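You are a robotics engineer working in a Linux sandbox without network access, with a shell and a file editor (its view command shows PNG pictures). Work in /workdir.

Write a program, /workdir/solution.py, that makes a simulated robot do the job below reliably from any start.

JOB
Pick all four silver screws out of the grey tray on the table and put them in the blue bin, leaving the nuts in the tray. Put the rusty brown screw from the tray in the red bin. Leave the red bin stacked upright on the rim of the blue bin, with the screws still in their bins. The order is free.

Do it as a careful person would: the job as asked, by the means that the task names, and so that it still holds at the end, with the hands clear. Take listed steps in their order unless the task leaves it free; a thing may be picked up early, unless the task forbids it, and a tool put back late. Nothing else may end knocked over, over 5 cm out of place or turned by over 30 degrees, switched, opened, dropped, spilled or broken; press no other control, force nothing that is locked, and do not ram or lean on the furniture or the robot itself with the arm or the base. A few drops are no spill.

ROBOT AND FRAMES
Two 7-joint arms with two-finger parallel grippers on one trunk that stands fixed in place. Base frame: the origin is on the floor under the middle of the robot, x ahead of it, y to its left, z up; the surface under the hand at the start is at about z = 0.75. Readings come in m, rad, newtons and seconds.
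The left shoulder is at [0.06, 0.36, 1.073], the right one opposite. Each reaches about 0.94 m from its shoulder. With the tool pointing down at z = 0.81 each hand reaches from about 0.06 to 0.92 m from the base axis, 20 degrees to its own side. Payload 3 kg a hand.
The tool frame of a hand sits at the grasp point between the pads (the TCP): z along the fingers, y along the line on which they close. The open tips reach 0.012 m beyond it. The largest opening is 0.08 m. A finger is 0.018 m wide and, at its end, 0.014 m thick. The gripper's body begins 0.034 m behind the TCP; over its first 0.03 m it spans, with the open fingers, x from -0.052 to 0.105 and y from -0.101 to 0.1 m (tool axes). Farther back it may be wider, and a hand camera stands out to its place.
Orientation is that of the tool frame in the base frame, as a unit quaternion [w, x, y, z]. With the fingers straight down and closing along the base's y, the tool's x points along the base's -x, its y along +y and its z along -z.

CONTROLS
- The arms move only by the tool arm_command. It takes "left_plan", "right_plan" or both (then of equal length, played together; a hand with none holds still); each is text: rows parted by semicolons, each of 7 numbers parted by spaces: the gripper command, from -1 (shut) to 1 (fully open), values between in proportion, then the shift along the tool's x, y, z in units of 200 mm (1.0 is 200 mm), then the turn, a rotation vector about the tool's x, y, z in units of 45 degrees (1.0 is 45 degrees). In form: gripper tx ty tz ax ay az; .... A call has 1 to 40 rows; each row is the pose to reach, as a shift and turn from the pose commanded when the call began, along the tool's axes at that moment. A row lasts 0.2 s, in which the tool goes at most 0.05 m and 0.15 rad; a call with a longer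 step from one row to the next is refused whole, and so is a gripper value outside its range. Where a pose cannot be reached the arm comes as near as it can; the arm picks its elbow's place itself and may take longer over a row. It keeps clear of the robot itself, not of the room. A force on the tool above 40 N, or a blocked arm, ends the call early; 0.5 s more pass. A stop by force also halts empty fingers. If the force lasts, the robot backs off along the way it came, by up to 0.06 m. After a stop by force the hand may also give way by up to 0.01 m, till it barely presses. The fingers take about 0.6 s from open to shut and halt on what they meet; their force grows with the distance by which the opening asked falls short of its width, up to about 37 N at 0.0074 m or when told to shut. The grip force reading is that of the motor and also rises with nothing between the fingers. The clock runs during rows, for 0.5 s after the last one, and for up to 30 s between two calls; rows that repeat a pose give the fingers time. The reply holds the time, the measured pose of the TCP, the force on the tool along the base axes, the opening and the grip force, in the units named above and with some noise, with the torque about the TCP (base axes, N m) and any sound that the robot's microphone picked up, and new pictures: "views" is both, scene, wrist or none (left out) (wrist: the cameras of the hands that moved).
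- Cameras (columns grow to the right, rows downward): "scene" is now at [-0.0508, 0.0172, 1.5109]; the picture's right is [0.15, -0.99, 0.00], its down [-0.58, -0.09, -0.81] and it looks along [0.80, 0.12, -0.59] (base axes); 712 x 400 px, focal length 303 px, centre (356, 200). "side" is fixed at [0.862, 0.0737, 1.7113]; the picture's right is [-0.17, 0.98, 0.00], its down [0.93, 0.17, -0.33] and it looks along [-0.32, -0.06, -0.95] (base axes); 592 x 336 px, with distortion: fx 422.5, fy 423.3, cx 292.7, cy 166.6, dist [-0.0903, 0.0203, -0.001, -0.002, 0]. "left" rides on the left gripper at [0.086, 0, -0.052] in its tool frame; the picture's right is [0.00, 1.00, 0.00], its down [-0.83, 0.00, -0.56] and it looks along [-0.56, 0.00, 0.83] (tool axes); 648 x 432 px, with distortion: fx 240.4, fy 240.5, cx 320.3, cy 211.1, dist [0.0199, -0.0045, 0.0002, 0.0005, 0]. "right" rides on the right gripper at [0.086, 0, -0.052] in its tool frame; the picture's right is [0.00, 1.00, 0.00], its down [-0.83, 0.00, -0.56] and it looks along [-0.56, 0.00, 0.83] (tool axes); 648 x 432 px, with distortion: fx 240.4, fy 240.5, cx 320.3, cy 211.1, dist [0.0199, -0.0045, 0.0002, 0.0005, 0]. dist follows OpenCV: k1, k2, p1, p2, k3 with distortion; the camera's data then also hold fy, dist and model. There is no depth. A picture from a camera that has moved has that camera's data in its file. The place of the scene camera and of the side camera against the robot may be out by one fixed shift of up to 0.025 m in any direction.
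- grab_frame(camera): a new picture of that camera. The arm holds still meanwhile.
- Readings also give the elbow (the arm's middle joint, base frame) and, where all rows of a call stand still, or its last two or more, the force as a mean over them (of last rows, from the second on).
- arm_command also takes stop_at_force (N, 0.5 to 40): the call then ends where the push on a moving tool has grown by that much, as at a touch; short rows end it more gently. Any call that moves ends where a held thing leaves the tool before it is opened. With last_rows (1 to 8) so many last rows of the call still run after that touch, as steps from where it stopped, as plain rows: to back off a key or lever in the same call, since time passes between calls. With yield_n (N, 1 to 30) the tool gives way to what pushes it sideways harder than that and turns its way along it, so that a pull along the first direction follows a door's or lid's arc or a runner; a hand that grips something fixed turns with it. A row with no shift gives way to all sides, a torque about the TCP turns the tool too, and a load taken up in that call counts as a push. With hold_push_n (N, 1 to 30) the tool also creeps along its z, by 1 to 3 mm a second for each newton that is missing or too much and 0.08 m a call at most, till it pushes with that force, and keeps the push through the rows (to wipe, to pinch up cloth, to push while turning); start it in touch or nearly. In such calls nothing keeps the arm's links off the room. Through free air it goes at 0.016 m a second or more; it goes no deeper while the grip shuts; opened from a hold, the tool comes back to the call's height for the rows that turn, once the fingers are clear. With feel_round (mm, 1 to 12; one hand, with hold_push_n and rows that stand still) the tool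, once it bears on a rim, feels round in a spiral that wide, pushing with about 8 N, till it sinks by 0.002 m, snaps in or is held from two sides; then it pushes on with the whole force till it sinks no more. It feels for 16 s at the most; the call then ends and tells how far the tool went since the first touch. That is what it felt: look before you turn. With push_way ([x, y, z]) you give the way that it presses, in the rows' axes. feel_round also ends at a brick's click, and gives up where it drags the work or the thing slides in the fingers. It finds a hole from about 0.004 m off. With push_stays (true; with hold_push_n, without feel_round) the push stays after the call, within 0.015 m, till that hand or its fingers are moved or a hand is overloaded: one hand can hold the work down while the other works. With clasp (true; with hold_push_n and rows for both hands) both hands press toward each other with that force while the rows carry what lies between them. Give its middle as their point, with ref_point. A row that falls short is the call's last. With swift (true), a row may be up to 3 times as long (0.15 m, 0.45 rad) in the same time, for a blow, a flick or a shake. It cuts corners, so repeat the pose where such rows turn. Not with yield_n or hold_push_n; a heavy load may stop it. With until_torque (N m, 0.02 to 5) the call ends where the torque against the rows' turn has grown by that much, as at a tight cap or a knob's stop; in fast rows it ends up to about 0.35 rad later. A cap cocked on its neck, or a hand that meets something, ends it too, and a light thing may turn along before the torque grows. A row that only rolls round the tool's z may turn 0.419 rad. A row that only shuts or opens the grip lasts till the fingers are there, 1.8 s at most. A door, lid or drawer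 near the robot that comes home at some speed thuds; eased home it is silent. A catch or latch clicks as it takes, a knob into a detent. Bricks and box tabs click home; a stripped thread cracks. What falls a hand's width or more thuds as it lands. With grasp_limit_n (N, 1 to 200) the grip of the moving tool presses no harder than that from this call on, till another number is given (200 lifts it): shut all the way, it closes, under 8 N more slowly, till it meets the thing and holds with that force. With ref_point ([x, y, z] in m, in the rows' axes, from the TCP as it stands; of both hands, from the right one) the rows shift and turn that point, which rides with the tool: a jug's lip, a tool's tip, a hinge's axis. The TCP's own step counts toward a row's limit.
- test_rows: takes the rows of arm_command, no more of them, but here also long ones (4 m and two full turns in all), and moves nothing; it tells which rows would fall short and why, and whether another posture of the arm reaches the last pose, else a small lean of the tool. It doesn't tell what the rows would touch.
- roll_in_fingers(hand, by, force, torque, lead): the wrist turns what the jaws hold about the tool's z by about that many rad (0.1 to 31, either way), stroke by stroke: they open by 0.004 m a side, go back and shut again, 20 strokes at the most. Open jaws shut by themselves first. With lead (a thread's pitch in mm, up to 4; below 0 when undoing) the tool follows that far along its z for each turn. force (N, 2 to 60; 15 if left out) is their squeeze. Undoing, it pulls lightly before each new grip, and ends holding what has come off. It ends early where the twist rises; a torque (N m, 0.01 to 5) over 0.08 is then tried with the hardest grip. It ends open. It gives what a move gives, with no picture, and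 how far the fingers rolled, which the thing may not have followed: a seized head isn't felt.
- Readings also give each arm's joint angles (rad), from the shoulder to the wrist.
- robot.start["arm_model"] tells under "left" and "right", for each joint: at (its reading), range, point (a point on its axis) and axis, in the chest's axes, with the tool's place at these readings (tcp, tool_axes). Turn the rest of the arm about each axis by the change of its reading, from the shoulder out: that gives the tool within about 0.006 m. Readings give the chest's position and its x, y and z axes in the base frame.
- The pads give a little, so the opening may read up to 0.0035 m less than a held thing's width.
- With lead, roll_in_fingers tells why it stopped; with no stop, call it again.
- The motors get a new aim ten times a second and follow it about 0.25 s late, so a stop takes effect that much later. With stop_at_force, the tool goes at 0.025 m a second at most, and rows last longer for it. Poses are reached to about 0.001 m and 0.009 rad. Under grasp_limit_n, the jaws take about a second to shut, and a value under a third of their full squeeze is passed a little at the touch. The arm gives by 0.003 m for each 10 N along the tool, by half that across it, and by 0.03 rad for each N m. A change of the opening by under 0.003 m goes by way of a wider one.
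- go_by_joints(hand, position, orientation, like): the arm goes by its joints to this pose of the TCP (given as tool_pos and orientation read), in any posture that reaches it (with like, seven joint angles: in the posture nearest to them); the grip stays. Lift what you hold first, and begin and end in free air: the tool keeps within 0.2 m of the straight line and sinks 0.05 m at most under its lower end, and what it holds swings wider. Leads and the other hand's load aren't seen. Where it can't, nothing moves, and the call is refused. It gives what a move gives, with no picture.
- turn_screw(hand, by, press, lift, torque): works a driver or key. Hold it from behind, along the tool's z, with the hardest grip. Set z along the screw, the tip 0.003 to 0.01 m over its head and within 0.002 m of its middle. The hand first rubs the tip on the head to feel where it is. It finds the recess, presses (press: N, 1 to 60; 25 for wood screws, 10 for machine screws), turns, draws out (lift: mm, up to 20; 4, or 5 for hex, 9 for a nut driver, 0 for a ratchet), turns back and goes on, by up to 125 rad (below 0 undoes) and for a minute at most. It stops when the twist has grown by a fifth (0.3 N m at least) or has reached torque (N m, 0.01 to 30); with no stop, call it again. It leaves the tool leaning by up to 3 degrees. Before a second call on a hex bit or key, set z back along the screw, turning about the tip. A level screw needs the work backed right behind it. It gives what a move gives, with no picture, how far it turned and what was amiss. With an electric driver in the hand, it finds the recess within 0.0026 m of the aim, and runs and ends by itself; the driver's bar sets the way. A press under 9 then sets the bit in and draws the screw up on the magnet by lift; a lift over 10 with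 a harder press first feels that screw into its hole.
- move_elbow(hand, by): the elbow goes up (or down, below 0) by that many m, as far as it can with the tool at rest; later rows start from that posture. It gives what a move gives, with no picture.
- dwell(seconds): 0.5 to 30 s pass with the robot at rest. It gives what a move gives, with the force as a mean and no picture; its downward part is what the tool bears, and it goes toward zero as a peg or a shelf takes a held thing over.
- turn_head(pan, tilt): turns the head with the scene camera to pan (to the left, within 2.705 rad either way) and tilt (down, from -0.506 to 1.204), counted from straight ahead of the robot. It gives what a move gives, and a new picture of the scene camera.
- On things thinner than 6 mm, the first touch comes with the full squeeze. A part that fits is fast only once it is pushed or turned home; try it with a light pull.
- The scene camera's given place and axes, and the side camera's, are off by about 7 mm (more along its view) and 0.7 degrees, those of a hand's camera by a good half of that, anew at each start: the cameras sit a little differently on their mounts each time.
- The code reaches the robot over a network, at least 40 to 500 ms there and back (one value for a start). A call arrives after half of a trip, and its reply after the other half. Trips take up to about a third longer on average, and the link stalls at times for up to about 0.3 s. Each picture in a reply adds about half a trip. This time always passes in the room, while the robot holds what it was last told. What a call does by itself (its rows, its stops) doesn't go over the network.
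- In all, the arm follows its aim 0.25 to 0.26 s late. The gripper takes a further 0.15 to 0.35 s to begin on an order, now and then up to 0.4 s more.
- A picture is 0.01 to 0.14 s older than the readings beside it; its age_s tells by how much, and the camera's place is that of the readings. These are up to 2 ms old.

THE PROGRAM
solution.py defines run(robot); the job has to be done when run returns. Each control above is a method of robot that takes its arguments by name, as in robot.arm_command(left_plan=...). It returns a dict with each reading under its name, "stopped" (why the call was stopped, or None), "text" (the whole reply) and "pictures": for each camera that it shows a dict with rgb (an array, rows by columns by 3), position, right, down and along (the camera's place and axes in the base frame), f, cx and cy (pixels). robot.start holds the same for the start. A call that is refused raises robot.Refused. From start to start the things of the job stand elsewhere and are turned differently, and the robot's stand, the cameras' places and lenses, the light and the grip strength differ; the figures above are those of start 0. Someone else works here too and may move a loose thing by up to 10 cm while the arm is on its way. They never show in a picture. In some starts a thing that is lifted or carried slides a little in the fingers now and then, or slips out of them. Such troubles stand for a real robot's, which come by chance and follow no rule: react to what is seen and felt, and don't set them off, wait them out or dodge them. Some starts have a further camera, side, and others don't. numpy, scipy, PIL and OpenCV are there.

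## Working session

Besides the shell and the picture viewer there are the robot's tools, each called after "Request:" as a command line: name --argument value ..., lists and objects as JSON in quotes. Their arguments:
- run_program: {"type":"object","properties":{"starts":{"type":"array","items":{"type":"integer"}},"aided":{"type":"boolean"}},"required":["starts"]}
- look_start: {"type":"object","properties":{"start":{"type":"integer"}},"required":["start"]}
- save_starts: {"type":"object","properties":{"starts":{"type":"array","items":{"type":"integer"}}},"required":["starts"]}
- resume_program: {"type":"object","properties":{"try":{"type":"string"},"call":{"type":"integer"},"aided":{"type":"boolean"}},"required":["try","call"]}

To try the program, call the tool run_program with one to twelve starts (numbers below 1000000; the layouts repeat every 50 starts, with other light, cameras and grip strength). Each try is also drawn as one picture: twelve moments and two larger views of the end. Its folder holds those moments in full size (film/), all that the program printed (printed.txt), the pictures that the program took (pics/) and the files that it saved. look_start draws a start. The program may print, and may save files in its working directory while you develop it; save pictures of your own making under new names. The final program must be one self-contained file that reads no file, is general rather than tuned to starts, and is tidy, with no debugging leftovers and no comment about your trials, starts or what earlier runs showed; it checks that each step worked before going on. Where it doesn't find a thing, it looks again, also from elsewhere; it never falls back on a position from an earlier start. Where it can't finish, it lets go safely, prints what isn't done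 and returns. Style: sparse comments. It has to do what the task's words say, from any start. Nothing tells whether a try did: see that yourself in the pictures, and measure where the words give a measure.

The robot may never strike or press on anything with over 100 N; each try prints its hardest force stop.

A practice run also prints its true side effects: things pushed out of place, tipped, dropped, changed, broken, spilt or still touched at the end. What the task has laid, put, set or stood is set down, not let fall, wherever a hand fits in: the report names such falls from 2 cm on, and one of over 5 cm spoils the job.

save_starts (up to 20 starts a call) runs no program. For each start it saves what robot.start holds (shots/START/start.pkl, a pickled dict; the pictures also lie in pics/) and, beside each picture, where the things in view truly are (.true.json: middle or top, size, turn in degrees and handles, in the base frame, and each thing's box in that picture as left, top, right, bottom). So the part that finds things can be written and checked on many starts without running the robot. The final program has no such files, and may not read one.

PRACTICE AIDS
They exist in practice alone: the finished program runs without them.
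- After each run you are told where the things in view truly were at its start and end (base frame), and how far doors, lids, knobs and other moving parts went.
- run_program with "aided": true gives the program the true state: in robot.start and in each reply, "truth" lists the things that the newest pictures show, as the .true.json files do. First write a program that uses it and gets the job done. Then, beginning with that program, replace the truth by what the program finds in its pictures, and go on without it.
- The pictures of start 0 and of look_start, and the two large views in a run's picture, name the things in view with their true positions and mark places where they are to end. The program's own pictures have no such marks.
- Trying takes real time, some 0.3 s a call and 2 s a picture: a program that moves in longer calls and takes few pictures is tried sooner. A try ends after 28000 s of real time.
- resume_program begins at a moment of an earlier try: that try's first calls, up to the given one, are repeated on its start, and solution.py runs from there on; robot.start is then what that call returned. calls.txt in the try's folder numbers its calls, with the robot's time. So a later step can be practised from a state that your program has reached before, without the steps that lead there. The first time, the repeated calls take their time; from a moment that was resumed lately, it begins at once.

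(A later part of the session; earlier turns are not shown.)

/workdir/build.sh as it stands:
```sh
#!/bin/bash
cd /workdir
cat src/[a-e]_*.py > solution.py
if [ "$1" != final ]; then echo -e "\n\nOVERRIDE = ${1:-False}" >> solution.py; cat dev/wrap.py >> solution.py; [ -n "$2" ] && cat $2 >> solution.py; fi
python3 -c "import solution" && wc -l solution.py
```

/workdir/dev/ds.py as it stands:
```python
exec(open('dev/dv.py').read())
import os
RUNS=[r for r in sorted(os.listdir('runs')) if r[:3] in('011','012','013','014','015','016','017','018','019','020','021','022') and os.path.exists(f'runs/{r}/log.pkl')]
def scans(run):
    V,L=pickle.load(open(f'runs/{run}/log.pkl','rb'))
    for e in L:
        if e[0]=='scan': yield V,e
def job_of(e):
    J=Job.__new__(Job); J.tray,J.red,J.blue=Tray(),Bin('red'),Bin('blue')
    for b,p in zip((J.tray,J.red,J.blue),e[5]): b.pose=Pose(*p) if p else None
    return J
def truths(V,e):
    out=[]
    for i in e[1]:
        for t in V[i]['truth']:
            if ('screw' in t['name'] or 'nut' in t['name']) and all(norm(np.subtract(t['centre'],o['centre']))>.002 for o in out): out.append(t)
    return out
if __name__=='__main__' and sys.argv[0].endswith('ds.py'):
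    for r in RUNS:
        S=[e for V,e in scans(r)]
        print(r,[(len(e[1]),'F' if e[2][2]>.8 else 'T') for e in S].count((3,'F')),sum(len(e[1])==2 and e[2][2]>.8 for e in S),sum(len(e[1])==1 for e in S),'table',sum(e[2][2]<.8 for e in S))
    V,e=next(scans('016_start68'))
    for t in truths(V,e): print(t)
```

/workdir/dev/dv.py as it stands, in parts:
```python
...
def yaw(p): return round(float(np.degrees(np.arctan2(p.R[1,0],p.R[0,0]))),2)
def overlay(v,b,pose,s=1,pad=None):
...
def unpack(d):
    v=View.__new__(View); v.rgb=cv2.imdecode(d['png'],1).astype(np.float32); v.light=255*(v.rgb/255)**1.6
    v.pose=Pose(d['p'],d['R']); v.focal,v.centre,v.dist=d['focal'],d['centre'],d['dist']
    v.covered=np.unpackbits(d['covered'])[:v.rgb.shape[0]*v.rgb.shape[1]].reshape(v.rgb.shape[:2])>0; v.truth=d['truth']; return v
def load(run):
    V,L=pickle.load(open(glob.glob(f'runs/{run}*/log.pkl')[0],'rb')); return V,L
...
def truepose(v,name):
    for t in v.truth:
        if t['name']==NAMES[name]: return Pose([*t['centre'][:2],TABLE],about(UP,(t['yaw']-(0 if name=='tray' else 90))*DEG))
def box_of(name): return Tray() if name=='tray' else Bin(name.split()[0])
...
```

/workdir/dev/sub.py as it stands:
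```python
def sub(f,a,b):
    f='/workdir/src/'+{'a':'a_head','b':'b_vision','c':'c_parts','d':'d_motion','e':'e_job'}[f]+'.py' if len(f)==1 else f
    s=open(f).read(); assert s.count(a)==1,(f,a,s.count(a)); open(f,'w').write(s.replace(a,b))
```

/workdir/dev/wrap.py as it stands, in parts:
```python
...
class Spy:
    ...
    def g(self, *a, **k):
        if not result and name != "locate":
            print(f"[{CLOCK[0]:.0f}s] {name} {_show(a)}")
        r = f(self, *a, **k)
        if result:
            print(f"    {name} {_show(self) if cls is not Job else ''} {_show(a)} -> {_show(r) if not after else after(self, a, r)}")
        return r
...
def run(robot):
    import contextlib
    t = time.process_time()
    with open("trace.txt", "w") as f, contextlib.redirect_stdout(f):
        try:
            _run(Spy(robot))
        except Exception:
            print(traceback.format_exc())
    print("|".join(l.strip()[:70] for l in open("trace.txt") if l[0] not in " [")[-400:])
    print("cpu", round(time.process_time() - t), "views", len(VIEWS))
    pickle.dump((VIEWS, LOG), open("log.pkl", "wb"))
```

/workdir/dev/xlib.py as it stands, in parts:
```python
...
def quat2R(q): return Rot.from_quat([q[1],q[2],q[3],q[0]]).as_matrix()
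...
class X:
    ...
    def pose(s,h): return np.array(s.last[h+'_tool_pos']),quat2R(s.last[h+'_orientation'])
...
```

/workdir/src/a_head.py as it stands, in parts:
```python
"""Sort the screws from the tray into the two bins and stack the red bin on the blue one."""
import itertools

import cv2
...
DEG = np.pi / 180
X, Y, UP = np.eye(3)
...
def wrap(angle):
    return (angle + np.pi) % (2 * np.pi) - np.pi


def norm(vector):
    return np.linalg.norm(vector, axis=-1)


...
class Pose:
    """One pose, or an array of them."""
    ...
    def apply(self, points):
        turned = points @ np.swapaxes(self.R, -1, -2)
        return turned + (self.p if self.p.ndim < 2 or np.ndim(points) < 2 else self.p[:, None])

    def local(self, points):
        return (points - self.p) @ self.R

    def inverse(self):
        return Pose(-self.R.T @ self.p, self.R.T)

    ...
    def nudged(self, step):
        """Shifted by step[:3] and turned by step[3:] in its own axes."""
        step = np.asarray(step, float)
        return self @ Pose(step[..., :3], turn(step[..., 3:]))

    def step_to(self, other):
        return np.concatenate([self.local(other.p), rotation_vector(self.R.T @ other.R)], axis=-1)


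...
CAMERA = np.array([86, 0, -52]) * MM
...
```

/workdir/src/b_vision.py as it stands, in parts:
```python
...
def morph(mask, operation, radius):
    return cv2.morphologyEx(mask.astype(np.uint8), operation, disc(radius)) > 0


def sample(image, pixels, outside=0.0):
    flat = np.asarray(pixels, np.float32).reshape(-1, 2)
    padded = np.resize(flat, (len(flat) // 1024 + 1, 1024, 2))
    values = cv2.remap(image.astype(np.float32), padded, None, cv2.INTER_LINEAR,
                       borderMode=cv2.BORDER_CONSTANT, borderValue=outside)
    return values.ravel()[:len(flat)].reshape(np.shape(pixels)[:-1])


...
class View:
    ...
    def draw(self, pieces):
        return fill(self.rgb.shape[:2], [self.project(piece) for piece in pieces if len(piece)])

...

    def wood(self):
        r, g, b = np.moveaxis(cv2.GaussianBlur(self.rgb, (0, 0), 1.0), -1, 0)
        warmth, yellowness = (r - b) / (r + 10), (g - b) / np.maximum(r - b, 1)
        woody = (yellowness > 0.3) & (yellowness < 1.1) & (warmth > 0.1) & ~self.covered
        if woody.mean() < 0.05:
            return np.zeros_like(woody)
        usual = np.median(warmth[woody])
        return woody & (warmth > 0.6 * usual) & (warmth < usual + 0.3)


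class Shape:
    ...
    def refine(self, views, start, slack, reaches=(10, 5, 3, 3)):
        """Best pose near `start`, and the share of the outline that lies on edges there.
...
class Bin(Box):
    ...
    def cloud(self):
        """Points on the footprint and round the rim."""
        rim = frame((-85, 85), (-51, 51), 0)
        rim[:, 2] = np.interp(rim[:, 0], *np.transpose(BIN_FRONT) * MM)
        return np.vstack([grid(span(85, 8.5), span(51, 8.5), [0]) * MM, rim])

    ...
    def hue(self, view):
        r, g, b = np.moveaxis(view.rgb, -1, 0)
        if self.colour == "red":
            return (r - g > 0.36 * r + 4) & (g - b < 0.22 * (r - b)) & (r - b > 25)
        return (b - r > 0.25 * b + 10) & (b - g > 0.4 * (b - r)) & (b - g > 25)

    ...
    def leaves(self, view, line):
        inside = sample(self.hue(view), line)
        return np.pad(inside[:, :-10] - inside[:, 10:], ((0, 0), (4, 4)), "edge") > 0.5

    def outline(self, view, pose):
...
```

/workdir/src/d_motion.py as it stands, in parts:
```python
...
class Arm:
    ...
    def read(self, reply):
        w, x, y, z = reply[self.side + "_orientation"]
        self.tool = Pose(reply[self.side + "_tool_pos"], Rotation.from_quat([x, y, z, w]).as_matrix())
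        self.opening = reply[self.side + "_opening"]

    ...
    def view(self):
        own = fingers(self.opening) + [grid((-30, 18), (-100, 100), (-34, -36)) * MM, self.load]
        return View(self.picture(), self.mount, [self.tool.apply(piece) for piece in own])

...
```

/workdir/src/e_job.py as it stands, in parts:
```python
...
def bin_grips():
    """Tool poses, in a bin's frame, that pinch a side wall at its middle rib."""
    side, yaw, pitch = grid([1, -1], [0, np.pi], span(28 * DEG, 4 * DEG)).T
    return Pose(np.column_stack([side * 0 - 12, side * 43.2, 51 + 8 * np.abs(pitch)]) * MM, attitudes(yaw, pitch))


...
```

```bash
cd /workdir && cat > dev/t20.py <<'EOF'
exec(open('dev/ds.py').read())
grips=bin_grips()
tiles=[]
for run,idx,pitch in (('021_start7',114,-16),('021_start7',115,-16)):
    V,L=load(run); v=unpack(V[idx])
    m=min((e for e in L if e[0]=='move'),key=lambda e:norm(Pose(e[3],quat2R(e[4])).apply(CAMERA)-v.pose.p))
    tool=Pose(m[3],quat2R(m[4])); t=[t for t in v.truth if t['name']=='red parts bin'][0]
    print(t, tool.p, yaw(tool))
    grip=min(grips,key=lambda g:norm((tool@g.inverse()).apply(UP*.0375)-t['centre'])+abs((tool@g.inverse()).R[2,2]-np.cos(16*DEG)))
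    print((tool@grip.inverse()).apply(UP*.0375))
    e=[e for e in L if e[0]=='refine' and idx in e[2]][0]
    im=overlay(v,Bin('blue'),Pose(*e[4]))
    im[morph(v.covered,cv2.MORPH_GRADIENT,1)]=(0,255,255)
    im[morph(v.draw([tool.apply(grip.local(Bin('red').cloud()))]),cv2.MORPH_GRADIENT,1)]=(255,255,255); tiles.append(im)
cv2.imwrite('v/a.png',np.hstack(tiles))
EOF
python3 dev/t20.py; awk '/\] stack/{f=1} f' runs/021_start7/trace.txt | sed -E 's/ +/ /g; s/ p\/r -0.0\/0.0//g' | grep -v "^ blue\|^ red" | cut -c1-160 | tail -27 | grep -v find
```

```text
{'name': 'red parts bin', 'centre': [0.599, 0.213, 0.889], 'size': [0.102, 0.17, 0.075], 'yaw': 0.0, 'tilt': 14, 'foot_top_z': [0.832, 0.947]} [0.6426 0.229  0.9052] 90.16
[0.5994 0.213  0.8937]
{'name': 'red parts bin', 'centre': [0.596, 0.213, 0.89], 'size': [0.102, 0.17, 0.075], 'yaw': 0.0, 'tilt': 14, 'foot_top_z': [0.832, 0.947]} [0.6397 0.2286 0.906 ] 89.84
[0.5965 0.2128 0.8941]
 #660 TRUTH red parts bin [0.372, 0.179, 0.789] -60.0 -> [0.375, 0.176, 0.787] -60.0 tilt 0
[1213s] take_red (left, ..., ((poses, 0.0300), (poses, 0.0100)))
 refine red bin (v139) step [-0.4982 0.5977 0. 0. 0. -5.6975] share 1.00
 feel left ([0.4071 0.1439 0.801 ] yaw -150.4 p/r 0.0/0.0, 3) -> False at [0.407 0.1428 0.8012] yaw -150.5 p/r 0.1/0.2 F [-0.3, 1.1, -0.2]
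 set_grip left (0, 7) -> 0.0084
 set_grip left (0) -> 0.0084
[1232s] place_red (left)
 #687 TRUTH red parts bin [0.375, 0.176, 0.787] -60.0 -> [0.647, 0.36, 0.893] -45.0 tilt 0
 #692 TRUTH red parts bin [0.647, 0.36, 0.893] -45.0 -> [0.74, 0.249, 0.86] -69.0 tilt 5
 feel left ([0.7673 0.2118 0.8657] yaw -158.7 p/r 0.0/5.0, 2) -> True at [0.7675 0.2113 0.8702] yaw -158.4 p/r 0.1/4.8 F [0.6, -0.5, -0.6]
 #695 TRUTH blue parts bin [0.74, 0.25, 0.787] -68.0 -> [0.741, 0.247, 0.787] -69.0 tilt 0
 #695 TRUTH red parts bin [0.74, 0.249, 0.86] -69.0 -> [0.743, 0.244, 0.862] -69.0 tilt 5
 feel left ([0.7693 0.2067 0.8722] yaw -158.7 p/r 0.0/5.0, 6) -> False at [0.7696 0.2064 0.8715] yaw -159.0 p/r -0.3/5.2 F [0.2, -0.3, -0.2]
 #697 TRUTH red parts bin [0.743, 0.244, 0.862] -69.0 -> [0.742, 0.245, 0.858] -69.0 tilt 0
 feel left ([0.7683 0.2095 0.872 ] yaw -158.7 p/r 0.0/0.0, 4) -> False at [0.7679 0.2086 0.8715] yaw -159.0 p/r 0.2/0.2 F [-0.8, -0.1, -1.2]
 feel left ([0.7684 0.209 0.867 ] yaw -158.7 p/r 0.0/0.0, 2) -> True at [0.768 0.2087 0.8702] yaw -159.0 p/r 0.2/0.2 F [0.3, 1.0, -0.3]
 set_grip left (0.0320) -> 0.0325
[1256s] check_stack ()
 refine red bin (v141, v142) step [ 0.1637 1.6877 -0.4057 7.7744 -5.5146 -3.4941] share 0.85
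 refine blue bin (v141, v142) step [ 0.0021 1.3385 0. 0. 0. -6.0323] share 0.69
check [ 0.2 0.4 -0.4 0.4 -0.3 0.1] 0
Not done: 2 silver screw(s) not put in the blue bin.
```

View /workdir/v/a.png

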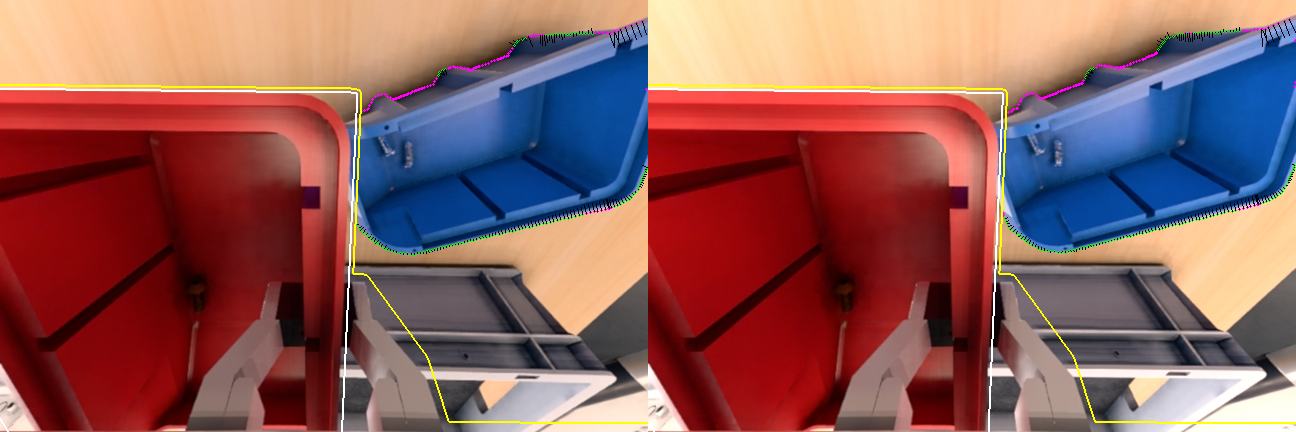

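```bash
cd /workdir && cat > dev/t21.py <<'EOF'
exec(open('dev/ds.py').read())
cv2.setNumThreads(1)
old=Bin.leaves
def new(self,view,line):
    if not hasattr(view,'w'): view.w=view.wood()
    ok=old(self,view,line)
    inside=sample(~view.w,line)
    return np.where(ok.any(axis=1,keepdims=True),ok,np.pad(inside[:, :-10] - inside[:, 10:], ((0, 0), (4, 4)), "edge") > 0.5)
R={}
for r in [r for r in RUNS if r[:3] in('016','020','021')][int(sys.argv[1])::2]:
    V,L=pickle.load(open(f'runs/{r}/log.pkl','rb')); seen=set()
    for e in L:
        if e[0]=='refine' and e[1]!='tray' and e[4][0][2]<.76 and e[5]>.3 and tuple(e[2]) not in seen and len(e[2])==1:
            seen.add(tuple(e[2])); vs=[unpack(V[i]) for i in e[2]]; P=truepose(vs[-1],e[1]); b=box_of(e[1])
            if P is None or norm(P.p-e[4][0])>.01: continue
            out=[]
            for f in (old,new):
                Bin.leaves=f
                p,s=b.refine(vs,Pose(*e[3]),b.FLAT); d=P.step_to(p)
                out+=[s,norm(d[:2])*1000,abs(d[5])/DEG,b.refine(vs,P.nudged([.02,.012,0,0,0,.1]),b.FLAT,(5,3))[1]]
            R.setdefault(e[1],[]).append(out)
for k,a in R.items():
    a=np.array(a); print(k,len(a))
    for n,x in (('old',a[:,:4]),('new',a[:,4:])): print('  ',n,'share',np.percentile(x[:,0],[0,5,25,50]).round(2),'mm',np.percentile(x[:,1],[50,90,100]).round(1),'deg',np.percentile(x[:,2],[50,90,100]).round(1),'wrong share',np.percentile(x[:,3],[50,100]).round(2))
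EOF
export OMP_NUM_THREADS=1 OPENBLAS_NUM_THREADS=1
(python3 dev/t21.py 0 > v/o1.txt & python3 dev/t21.py 1 > v/o2.txt; wait); cat v/o1.txt v/o2.txt
```

```text
blue bin 90
   old share [0.61 0.7  0.88 0.93] mm [1.  2.1 3.4] deg [0.3 0.6 0.8] wrong share [0.1  0.75]
   new share [0.67 0.83 0.92 0.96] mm [1.  2.1 3.4] deg [0.3 0.6 0.8] wrong share [0.12 0.83]
red bin 56
   old share [0.6  0.76 0.93 0.97] mm [0.8 2.3 4.3] deg [0.2 0.5 0.8] wrong share [0.12 0.81]
   new share [0.69 0.79 0.94 0.99] mm [0.8 2.2 3.8] deg [0.2 0.5 0.8] wrong share [0.13 0.87]
blue bin 103
   old share [0.3  0.53 0.83 0.9 ] mm [0.7 2.  6.5] deg [0.3 0.6 1.4] wrong share [0.13 0.76]
   new share [0.63 0.81 0.92 0.96] mm [0.7 1.7 3.4] deg [0.3 0.5 0.8] wrong share [0.16 0.97]
red bin 52
   old share [0.61 0.84 0.92 0.96] mm [0.9 1.8 2.8] deg [0.2 0.5 0.7] wrong share [0.1  0.71]
   new share [0.62 0.87 0.94 0.98] mm [0.9 1.8 2.8] deg [0.2 0.5 0.7] wrong share [0.13 0.82]
```

```bash
cd /workdir && python3 - <<'EOF'
import sys; sys.path.insert(0,'dev')
from sub import sub
sub('a','import itertools\n','import functools\nimport itertools\n')
sub('b','    def wood(self):','    @functools.cached_property\n    def wood(self):')
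sub('d','view.wood()','view.wood')
sub('e','view.wood()','view.wood')
sub('b','''        inside = sample(self.hue(view), line)
        return np.pad(inside[:, :-10] - inside[:, 10:], ((0, 0), (4, 4)), "edge") > 0.5
''','''        """Where the line leaves the bin's colour; for a wall that looks pale, where it comes onto the wood."""
        colour, pale = (np.pad(inside[:, :-10] - inside[:, 10:], ((0, 0), (4, 4)), "edge") > 0.5
                        for inside in (sample(self.hue(view), line), sample(~view.wood, line)))
        return np.where(colour.any(axis=1, keepdims=True), colour, pale)
''')
# dev: print a census of the screws from the truth of the last pictures
s=open('dev/wrap.py').read()
s=s.replace('''    print("|".join(l.strip()[:70]''','''    print("|".join(l.strip()[:40]''')
open('dev/wrap.py','w').write(s)
EOF
./build.sh False; python3 dev/t16.py 0 9 021
```

```text
1443 solution.py
time 49.033902406692505
close 11 true [('021_start10', 'l', 0.74), ('021_start10', 'l', 0.78), ('021_start10', 'l', 0.79)] err 0.9 
     false 0 []
single 2 true [('021_start10', 'l', 0.81), ('021_start10', 's', 0.87)] err 1.5 
     false 0 []
survey 47 true [('021_start10', 'l', 0.77), ('021_start10', 'l', 0.78), ('021_start10', 'l', 0.79)] err 1.7 
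     false 0 []
```

Request:
run_program --starts '[5,6,7,8]' --aided true

```text
start 5: the program ran to its end; ended at 558 s after 325 calls; force stops 0; side effects: none; picture: runs/022_start5/film.png
truly, at the start (base frame, m): button head screw middle [0.7, -0.074, 0.826], turned -90.0 degrees; blue parts bin middle [0.761, 0.164, 0.787], turned -119.0 degrees; button head screw middle [0.688, -0.194, 0.819], turned -90.0 degrees; button head screw middle [0.76, -0.194, 0.826], turned -90.0 degrees; button head screw middle [0.808, -0.194, 0.819], turned -90.0 degrees; rusty screw middle [0.688, -0.134, 0.819], turned -90.0 degrees; red parts bin middle [0.264, 0.131, 0.787], turned 27.0 degrees; blue bin's stacking rim top [0.762, 0.164, 0.819], turned -119.0 degrees; grey tray middle [0.75, -0.134, 0.809], turned -90.0 degrees; hex nut middle [0.785, -0.121, 0.817], turned -71.0 degrees; foam insert middle [0.75, -0.134, 0.784], turned -90.0 degrees; hex nut middle [0.776, -0.102, 0.817], turned -105.0 degrees; hex nut middle [0.802, -0.119, 0.817], turned -48.0 degrees; hex nut middle [0.807, -0.108, 0.817], turned -85.0 degrees; hex nut middle [0.798, -0.077, 0.817], turned -62.0 degrees; scale power key middle [0.472, -0.499, 0.784], slid to -0.0 (shut 0.0, open 0.002)
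truly, at the end (base frame, m): blue parts bin middle [0.764, 0.17, 0.787], turned -119.0 degrees; red parts bin middle [0.767, 0.169, 0.859], turned -119.0 degrees; blue bin's stacking rim top [0.765, 0.169, 0.819], turned -119.0 degrees; gauge lifting knob middle [0.5, -0.765, 0.919], slid to -0.0 (shut 0.0, open 0.025); gauge power key middle [0.485, -0.765, 0.886], slid to -0.0 (shut 0.0, open 0.002); scale tare key middle [0.472, -0.535, 0.784], slid to -0.0 (shut 0.0, open 0.002); scale part dial middle [0.481, -0.642, 0.793], turned to -45.0 degrees (shut -45.0, open 45.0); scale power key middle [0.472, -0.499, 0.784], slid to -0.0 (shut 0.0, open 0.002); counting scale middle [0.57, -0.57, 0.782], turned -90.0 degrees; thickness gauge middle [0.525, -0.765, 0.842], turned -90.0 degrees; pick-up magnet middle [0.58, 0.61, 0.783], turned -90.0 degrees
truly, parts that move: scale power key slides from 0 (shut) to 2 (open) mm: -0 at the start, -0 to -0 on the way, -0 at the end; gauge lifting knob slides from 0 (shut) to 25 (open) mm: -0 at the start, -0 to -0 on the way, -0 at the end; scale tare key slides from 0 (shut) to 2 (open) mm: -0 at the start, -0 to -0 on the way, -0 at the end; scale part dial turns from -45 (shut) to 45 (open) degrees: -45 at the start, -45 to -45 on the way, -45 at the end; top right small parts cabinet drawer slides from 0 (shut) to 125 (open) mm: 0 at the start, 0 to 0 on the way, 0 at the end; middle right small parts cabinet drawer slides from 0 (shut) to 125 (open) mm: 0 at the start, 0 to 0 on the way, 0 at the end; bottom right small parts cabinet drawer slides from 0 (shut) to 125 (open) mm: 0 at the start, 0 to 0 on the way, 0 at the end; gauge power key slides from 0 (shut) to 2 (open) mm: -0 at the start, -0 to -0 on the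 way, -0 at the end
check [-5.9  0.6  0.5 -0.8  2.5 -0.4] 3
cpu 31 views 55

start 6: the program ran to its end; ended at 443 s after 254 calls; force stops 0; side effects: none; picture: runs/022_start6/film.png
truly, at the start (base frame, m): button head screw middle [0.7, 0.098, 0.826], turned -90.0 degrees; blue parts bin middle [0.739, 0.35, 0.787], turned -164.0 degrees; button head screw middle [0.688, -0.022, 0.819], turned -90.0 degrees; button head screw middle [0.76, -0.022, 0.826], turned -90.0 degrees; button head screw middle [0.808, -0.022, 0.819], turned -90.0 degrees; rusty screw middle [0.688, 0.038, 0.819], turned -90.0 degrees; red parts bin middle [0.265, 0.182, 0.787], turned -111.0 degrees; blue bin's stacking rim top [0.739, 0.349, 0.819], turned -164.0 degrees; pick-up magnet middle [0.58, 0.56, 0.783], turned -90.0 degrees; grey tray middle [0.75, 0.038, 0.809], turned -90.0 degrees; hex nut middle [0.785, 0.051, 0.817], turned -71.0 degrees; foam insert middle [0.75, 0.038, 0.784], turned -90.0 degrees; hex nut middle [0.776, 0.07, 0.817], turned -105.0 degrees; hex nut middle [0.802, 0.053, 0.817], turned -48.0 degrees; hex nut middle [0.807, 0.064, 0.817], turned -85.0 degrees; top right small parts cabinet drawer middle [0.893, 0.546, 0.944], slid to 0.0 (shut 0.0, open 0.125)
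truly, at the end (base frame, m): blue parts bin middle [0.734, 0.348, 0.787], turned -164.0 degrees; button head screw middle [0.737, 0.369, 0.758], turned -74.0 degrees; button head screw middle [0.703, 0.366, 0.757], turned 129.0 degrees; button head screw middle [0.713, 0.363, 0.758], turned -67.0 degrees; rusty screw middle [0.734, 0.389, 0.826], turned 59.0 degrees; red parts bin middle [0.734, 0.348, 0.857], turned -164.0 degrees; blue bin's stacking rim top [0.735, 0.347, 0.819], turned -164.0 degrees; gauge lifting knob middle [0.5, -0.815, 0.919], slid to -0.0 (shut 0.0, open 0.025); scale power key middle [0.472, -0.549, 0.784], slid to -0.0 (shut 0.0, open 0.002); scale tare key middle [0.472, -0.585, 0.784], slid to -0.0 (shut 0.0, open 0.002); gauge power key middle [0.485, -0.815, 0.886], slid to -0.0 (shut 0.0, open 0.002); scale part dial middle [0.481, -0.692, 0.793], turned to -45.0 degrees (shut -45.0, open 45.0); counting scale middle [0.57, -0.62, 0.782], turned -90.0 degrees; pick-up magnet middle [0.58, 0.56, 0.783], turned -90.0 degrees; thickness gauge middle [0.525, -0.815, 0.842], turned -90.0 degrees; tapped test plate middle [0.56, 0.74, 0.76], turned -90.0 degrees
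truly, parts that move: top right small parts cabinet drawer slides from 0 (shut) to 125 (open) mm: 0 at the start, 0 to 0 on the way, 0 at the end; gauge lifting knob slides from 0 (shut) to 25 (open) mm: -0 at the start, -0 to -0 on the way, -0 at the end; scale power key slides from 0 (shut) to 2 (open) mm: -0 at the start, -0 to -0 on the way, -0 at the end; scale tare key slides from 0 (shut) to 2 (open) mm: -0 at the start, -0 to -0 on the way, -0 at the end; scale part dial turns from -45 (shut) to 45 (open) degrees: -45 at the start, -45 to -45 on the way, -45 at the end; middle right small parts cabinet drawer slides from 0 (shut) to 125 (open) mm: 0 at the start, 0 to 0 on the way, 0 at the end; top third small parts cabinet drawer slides from 0 (shut) to 125 (open) mm: 0 at the start, 0 to 0 on the way, 0 at the end; middle third small parts cabinet drawer slides from 0 (shut) to 125 (open) mm: 0 at the start, 0 to 0 on the way, 0 at the end
check [-0.9  0.3 -0.3  0.3  0.2 -0.2] 0
cpu 25 views 45

start 7: the program ran to its end; ended at 422 s after 263 calls; force stops 0; side effects: none; picture: runs/022_start7/film.png
truly, at the start (base frame, m): button head screw middle [0.634, 0.01, 0.826], turned -90.0 degrees; blue parts bin middle [0.74, 0.249, 0.787], turned -68.0 degrees; button head screw middle [0.622, -0.11, 0.819], turned -90.0 degrees; button head screw middle [0.694, -0.11, 0.826], turned -90.0 degrees; button head screw middle [0.742, -0.11, 0.819], turned -90.0 degrees; rusty screw middle [0.622, -0.05, 0.819], turned -90.0 degrees; red parts bin middle [0.292, 0.263, 0.787], turned 8.0 degrees; blue bin's stacking rim top [0.741, 0.25, 0.819], turned -68.0 degrees; hex nut middle [0.719, -0.037, 0.817], turned -71.0 degrees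; hex nut middle [0.71, -0.018, 0.817], turned -105.0 degrees; hex nut middle [0.736, -0.035, 0.817], turned -48.0 degrees; hex nut middle [0.741, -0.024, 0.817], turned -85.0 degrees; grey tray middle [0.684, -0.05, 0.809], turned -90.0 degrees; hex nut middle [0.732, 0.007, 0.817], turned -62.0 degrees; hex nut middle [0.761, -0.009, 0.82], turned -139.0 degrees; foam insert middle [0.684, -0.05, 0.784], turned -90.0 degrees
truly, at the end (base frame, m): blue parts bin middle [0.742, 0.246, 0.787], turned -68.0 degrees; rusty screw middle [0.79, 0.234, 0.826], turned 125.0 degrees; red parts bin middle [0.741, 0.246, 0.857], turned -68.0 degrees; blue bin's stacking rim top [0.743, 0.247, 0.819], turned -68.0 degrees; gauge lifting knob middle [0.55, -0.815, 0.919], slid to -0.0 (shut 0.0, open 0.025); scale power key middle [0.522, -0.549, 0.784], slid to -0.0 (shut 0.0, open 0.002); scale tare key middle [0.522, -0.585, 0.784], slid to -0.0 (shut 0.0, open 0.002); scale part dial middle [0.531, -0.692, 0.793], turned to -45.0 degrees (shut -45.0, open 45.0); counting scale middle [0.62, -0.62, 0.782], turned -90.0 degrees; pick-up magnet middle [0.63, 0.56, 0.783], turned -90.0 degrees
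truly, parts that move: scale power key slides from 0 (shut) to 2 (open) mm: -0 at the start, -0 to -0 on the way, -0 at the end; scale tare key slides from 0 (shut) to 2 (open) mm: -0 at the start, -0 to -0 on the way, -0 at the end; scale part dial turns from -45 (shut) to 45 (open) degrees: -45 at the start, -45 to -45 on the way, -45 at the end; gauge lifting knob slides from 0 (shut) to 25 (open) mm: -0 at the start, -0 to -0 on the way, -0 at the end; top right small parts cabinet drawer slides from 0 (shut) to 125 (open) mm: 0 at the start, 0 to 0 on the way, 0 at the end; middle right small parts cabinet drawer slides from 0 (shut) to 125 (open) mm: 0 at the start, 0 to 0 on the way, 0 at the end; bottom right small parts cabinet drawer slides from 0 (shut) to 125 (open) mm: 0 at the start, 0 to 0 on the way, 0 at the end; top third small parts cabinet drawer slides from 0 (shut) to 125 (open) mm: 0 at the start, 0 to 0 on the way, 0 at the end
the right arm did not get to its goal|check [ 0.2  0.6 -0.6  0.2 -1.  -0.3] 0
cpu 25 views 46

start 8: the program ran to its end; ended at 436 s after 250 calls; force stops 0; side effects: none; picture: runs/022_start8/film.png
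truly, at the start (base frame, m): button head screw middle [0.7, 0.158, 0.826], turned -90.0 degrees; blue parts bin middle [0.777, 0.465, 0.787], turned -12.0 degrees; button head screw middle [0.688, 0.038, 0.819], turned -90.0 degrees; button head screw middle [0.76, 0.038, 0.826], turned -90.0 degrees; button head screw middle [0.808, 0.038, 0.819], turned -90.0 degrees; rusty screw middle [0.688, 0.098, 0.819], turned -90.0 degrees; red parts bin middle [0.398, 0.546, 0.787], turned 6.0 degrees; blue bin's stacking rim top [0.777, 0.466, 0.819], turned -12.0 degrees; pick-up magnet middle [0.58, 0.61, 0.783], turned -90.0 degrees; grey tray middle [0.75, 0.098, 0.809], turned -90.0 degrees; foam insert middle [0.75, 0.098, 0.784], turned -90.0 degrees; hex nut middle [0.776, 0.13, 0.817], turned -105.0 degrees; hex nut middle [0.785, 0.111, 0.817], turned -71.0 degrees; hex nut middle [0.802, 0.113, 0.817], turned -48.0 degrees; hex nut middle [0.807, 0.124, 0.817], turned -85.0 degrees; hex nut middle [0.798, 0.155, 0.817], turned -62.0 degrees
truly, at the end (base frame, m): blue parts bin middle [0.774, 0.465, 0.787], turned -12.0 degrees; button head screw middle [0.783, 0.45, 0.757], turned -132.0 degrees; button head screw middle [0.772, 0.429, 0.765], turned -86.0 degrees; button head screw middle [0.756, 0.437, 0.757], turned 84.0 degrees; rusty screw middle [0.776, 0.447, 0.827], turned 100.0 degrees; red parts bin middle [0.773, 0.463, 0.857], turned -12.0 degrees; blue bin's stacking rim top [0.774, 0.466, 0.819], turned -12.0 degrees; gauge lifting knob middle [0.5, -0.765, 0.919], slid to -0.0 (shut 0.0, open 0.025); gauge power key middle [0.485, -0.765, 0.886], slid to -0.0 (shut 0.0, open 0.002); scale tare key middle [0.472, -0.535, 0.784], slid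 to -0.0 (shut 0.0, open 0.002); scale part dial middle [0.481, -0.642, 0.793], turned to -45.0 degrees (shut -45.0, open 45.0); scale power key middle [0.472, -0.499, 0.784], slid to -0.0 (shut 0.0, open 0.002); counting scale middle [0.57, -0.57, 0.782], turned -90.0 degrees; thickness gauge middle [0.525, -0.765, 0.842], turned -90.0 degrees; pick-up magnet middle [0.58, 0.61, 0.783], turned -90.0 degrees
truly, parts that move: scale tare key slides from 0 (shut) to 2 (open) mm: -0 at the start, -0 to -0 on the way, -0 at the end; scale power key slides from 0 (shut) to 2 (open) mm: -0 at the start, -0 to -0 on the way, -0 at the end; gauge lifting knob slides from 0 (shut) to 25 (open) mm: -0 at the start, -0 to -0 on the way, -0 at the end; scale part dial turns from -45 (shut) to 45 (open) degrees: -45 at the start, -45 to -45 on the way, -45 at the end; top right small parts cabinet drawer slides from 0 (shut) to 125 (open) mm: 0 at the start, 0 to 0 on the way, 0 at the end; top third small parts cabinet drawer slides from 0 (shut) to 125 (open) mm: 0 at the start, 0 to 0 on the way, 0 at the end; middle right small parts cabinet drawer slides from 0 (shut) to 125 (open) mm: 0 at the start, 0 to 0 on the way, 0 at the end; middle third small parts cabinet drawer slides from 0 (shut) to 125 (open) mm: 0 at the start, 0 to 0 on the way, 0 at the end
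check [ 1.3  1.1 -1.3  0.2 -0.4 -0. ] 0
cpu 27 views 45
```

```bash
cd /workdir; awk '/\] stack/{f=1} f' runs/022_start5/trace.txt | sed -E 's/ +/ /g; s/ p\/r -0.0\/0.0//g' | cut -c1-170; grep -B4 -A3 SHORT runs/022_start7/trace.txt | cut -c1-330; grep -h "^check" runs/01[5-9]*/trace.txt runs/02*/trace.txt | tr -s ' ' | tr '\n' ';'
```

```text
[445s] stack ()
 find blue bin ((v45), [0.7589 0.1644 0.75 ] yaw 151.3) -> ([0.7609 0.1665 0.75 ] yaw 151.7, 0.9775)
 find blue bin ((v45, v46), [0.7609 0.1665 0.75 ] yaw 151.7) -> ([0.7601 0.1641 0.75 ] yaw 151.5, 0.6543)
 find red bin ((v47), [0.2641 0.1309 0.75 ] yaw -63.1) -> ([0.2619 0.1317 0.75 ] yaw -63.1, 0.9872)
 find red bin ((v47, v48), [0.2619 0.1317 0.75 ] yaw -63.1) -> ([0.2637 0.132 0.75 ] yaw -62.7, 0.5840)
 find red bin ((v48), [0.2637 0.132 0.75 ] yaw -62.7) -> ([0.2656 0.1316 0.75 ] yaw -63.0, 0.9751)
 find red bin ((v49), [0.2656 0.1316 0.75 ] yaw -63.0) -> ([0.2623 0.132 0.75 ] yaw -62.9, 0.9815)
 find red bin ((v49, v50), [0.2623 0.132 0.75 ] yaw -62.9) -> ([0.2636 0.132 0.75 ] yaw -62.7, 0.8490)
[498s] take_red (left, ..., ((poses, 0.0300), (poses, 0.0100)))
 refine red bin (v51) step [ 2.3009 0.7505 0. 0. 0. -2.675 ] share 1.00
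 feel left ([0.2214 0.1213 0.8032] yaw -62.9 p/r 16.0/0.0, 3) -> False at [0.2197 0.1197 0.8028] yaw -62.9 p/r 15.9/-0.1 F [0.0, -0.1, 0.2]
 set_grip left (0, 7) -> 0.0085
 set_grip left (0) -> 0.0085
[514s] place_red (left)
 #300 TRUTH red parts bin [0.264, 0.131, 0.787] 27.0 -> [0.681, 0.285, 0.894] 120.0 tilt 16
 find blue bin ((v52), [0.7601 0.1641 0.75 ] yaw 151.5) -> ([0.7631 0.1664 0.75 ] yaw 151.0, 0.9805)
 #305 TRUTH red parts bin [0.681, 0.285, 0.894] 120.0 -> [0.765, 0.165, 0.862] -119.0 tilt 6
 blue [0.761, 0.164, 0.787] -119.0 0 red [0.765, 0.165, 0.862] -119.0 6
 feel left ([0.7949 0.2 0.8679] yaw 152.5 p/r 15.9/-5.0, 2) -> True at [0.7949 0.1994 0.8745] yaw 152.2 p/r 15.8/-4.9 F [-0.1, -0.2, 0.3]
 #308 TRUTH blue parts bin [0.761, 0.164, 0.787] -119.0 -> [0.763, 0.168, 0.787] -119.0 tilt 0
 #308 TRUTH red parts bin [0.765, 0.165, 0.862] -119.0 -> [0.768, 0.17, 0.865] -119.0 tilt 6
 blue [0.763, 0.168, 0.787] -119.0 0 red [0.768, 0.17, 0.865] -119.0 6
 feel left ([0.7976 0.2049 0.8765] yaw 152.5 p/r 15.9/-5.0, 6) -> False at [0.7975 0.2053 0.8768] yaw 152.9 p/r 16.1/-5.3 F [-0.6, 0.6, -0.7]
 #310 TRUTH red parts bin [0.768, 0.17, 0.865] -119.0 -> [0.767, 0.168, 0.86] -119.0 tilt 3
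 blue [0.764, 0.169, 0.787] -119.0 0 red [0.767, 0.168, 0.86] -119.0 3
 feel left ([0.796 0.2021 0.8763] yaw 151.0 p/r 16.0/0.0, 4) -> False at [0.7958 0.2021 0.8759] yaw 151.3 p/r 16.0/-0.1 F [-0.2, 1.2, -0.9]
 blue [0.764, 0.17, 0.787] -119.0 0 red [0.767, 0.169, 0.859] -119.0 3
 feel left ([0.7963 0.2025 0.8713] yaw 151.0 p/r 16.0/0.0, 2) -> True at [0.7961 0.2026 0.8745] yaw 151.2 p/r 16.0/-0.0 F [-0.8, 0.6, -0.4]
 set_grip left (0.0320) -> 0.0324
[544s] check_stack ()
 refine red bin (v53, v54) step [ -3.1662 -1.7014 0.4646 -14.9323 43.549 17.8293] share 0.92
 refine blue bin (v53, v54) step [ 2.7408 -2.133 0. 0. 0. 24.7651] share 0.87
check [-5.9 0.6 0.5 -0.8 2.5 -0.4] 3
    set_grip right (0, 7) -> 0.0054
    set_grip right (0) -> 0.0054
[301s] deposit (right, red bin)
    find red bin ((v35), [0.2919 0.2637 0.75  ] yaw -81.5 p/r -0.0/0.0) -> ([0.2929 0.2623 0.75  ] yaw -81.4 p/r -0.0/0.0, 1.0000)
      SHORT [0.2941 0.2406 0.8628] yaw -171.4 p/r 10.0/7.9 err [-3.8703  2.4471 -5.8228 -2.3642 -3.0948 -2.6557] ([1.3, 0.497, -0.099, 2.005, -0.091, 0.431, 1.131], [0.1289, -0.1517, 1.3112], '')
the right arm did not get to its goal
[310s] deposit (right, red bin)
    find red bin ((v36), [0.2929 0.2623 0.75  ] yaw -81.4 p/r -0.0/0.0) -> ([0.2927 0.2629 0.75  ] yaw -81.4 p/r -0.0/0.0, 1.0000)
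check [-0.9 0.5 -0.3 0.3 -0.1 0.1] 0;check [-1.4 -0.8 -0.9 -0.3 0.5 -0.1] 0;check [ 0.8 -0.3 -0.2 0.4 -0.1 -0. ] 0;check [ 0.8 0.4 -0.2 0.2 -0.1 0.1] 0;check [ 0.4 -0.2 -0.6 0.2 -0.1 -0.8] 0;check [-0.4 -0.4 0.3 -0.2 0.2 -0.3] 0;check [-1. 0.1 -0.1 0.3 -0.1 -0.4] 0;check [ 0. -0.8 -0.1 -0.5 0. -0.3] 0;check [-0.5 -0.7 0.1 -0.2 -0.1 0.1] 0;check [-0.9 0.1 -0.1 -0.2 -0.1 -0.1] 0;check [-1.3 1.6 -1.5 -0.5 -0.4 0.1] 0;check [-0.2 -0.1 0.2 -0.3 0. -0.2] 0;check [-0.7 0.9 -0.3 -0.2 0.2 0.2] 0;check [ 0.5 -0.1 -0.9 0.3 0.3 -0.4] 0;check [-0.3 0.6 0.1 0. 0.1 -0.1] 0;check [-1.9 0.9 -1.6 -0.5 -0.4 -0.5] 0;check [-1.6 0.5 -0.5 0. 0.3 -0.2] 0;check [ 0.2 0.4 -0.4 0.4 -0.3 0.1] 0;check [ 0.8 0.3 -1. 0. -0.3 -0.2] 0;check [ 0.9 -1. -0.4 0.8 -0.3 -0.7] 0;check [-5.9 0.6 0.5 -0.8 2.5 -0.4] 3;check [-0.9 0.3 -0.3 0.3 0.2 -0.2] 0;check [ 0.2 0.6 -0.6 0.2 -1. -0.3] 0;check [ 1.3 1.1 -1.3 0.2 -0.4 -0. ] 0;
```

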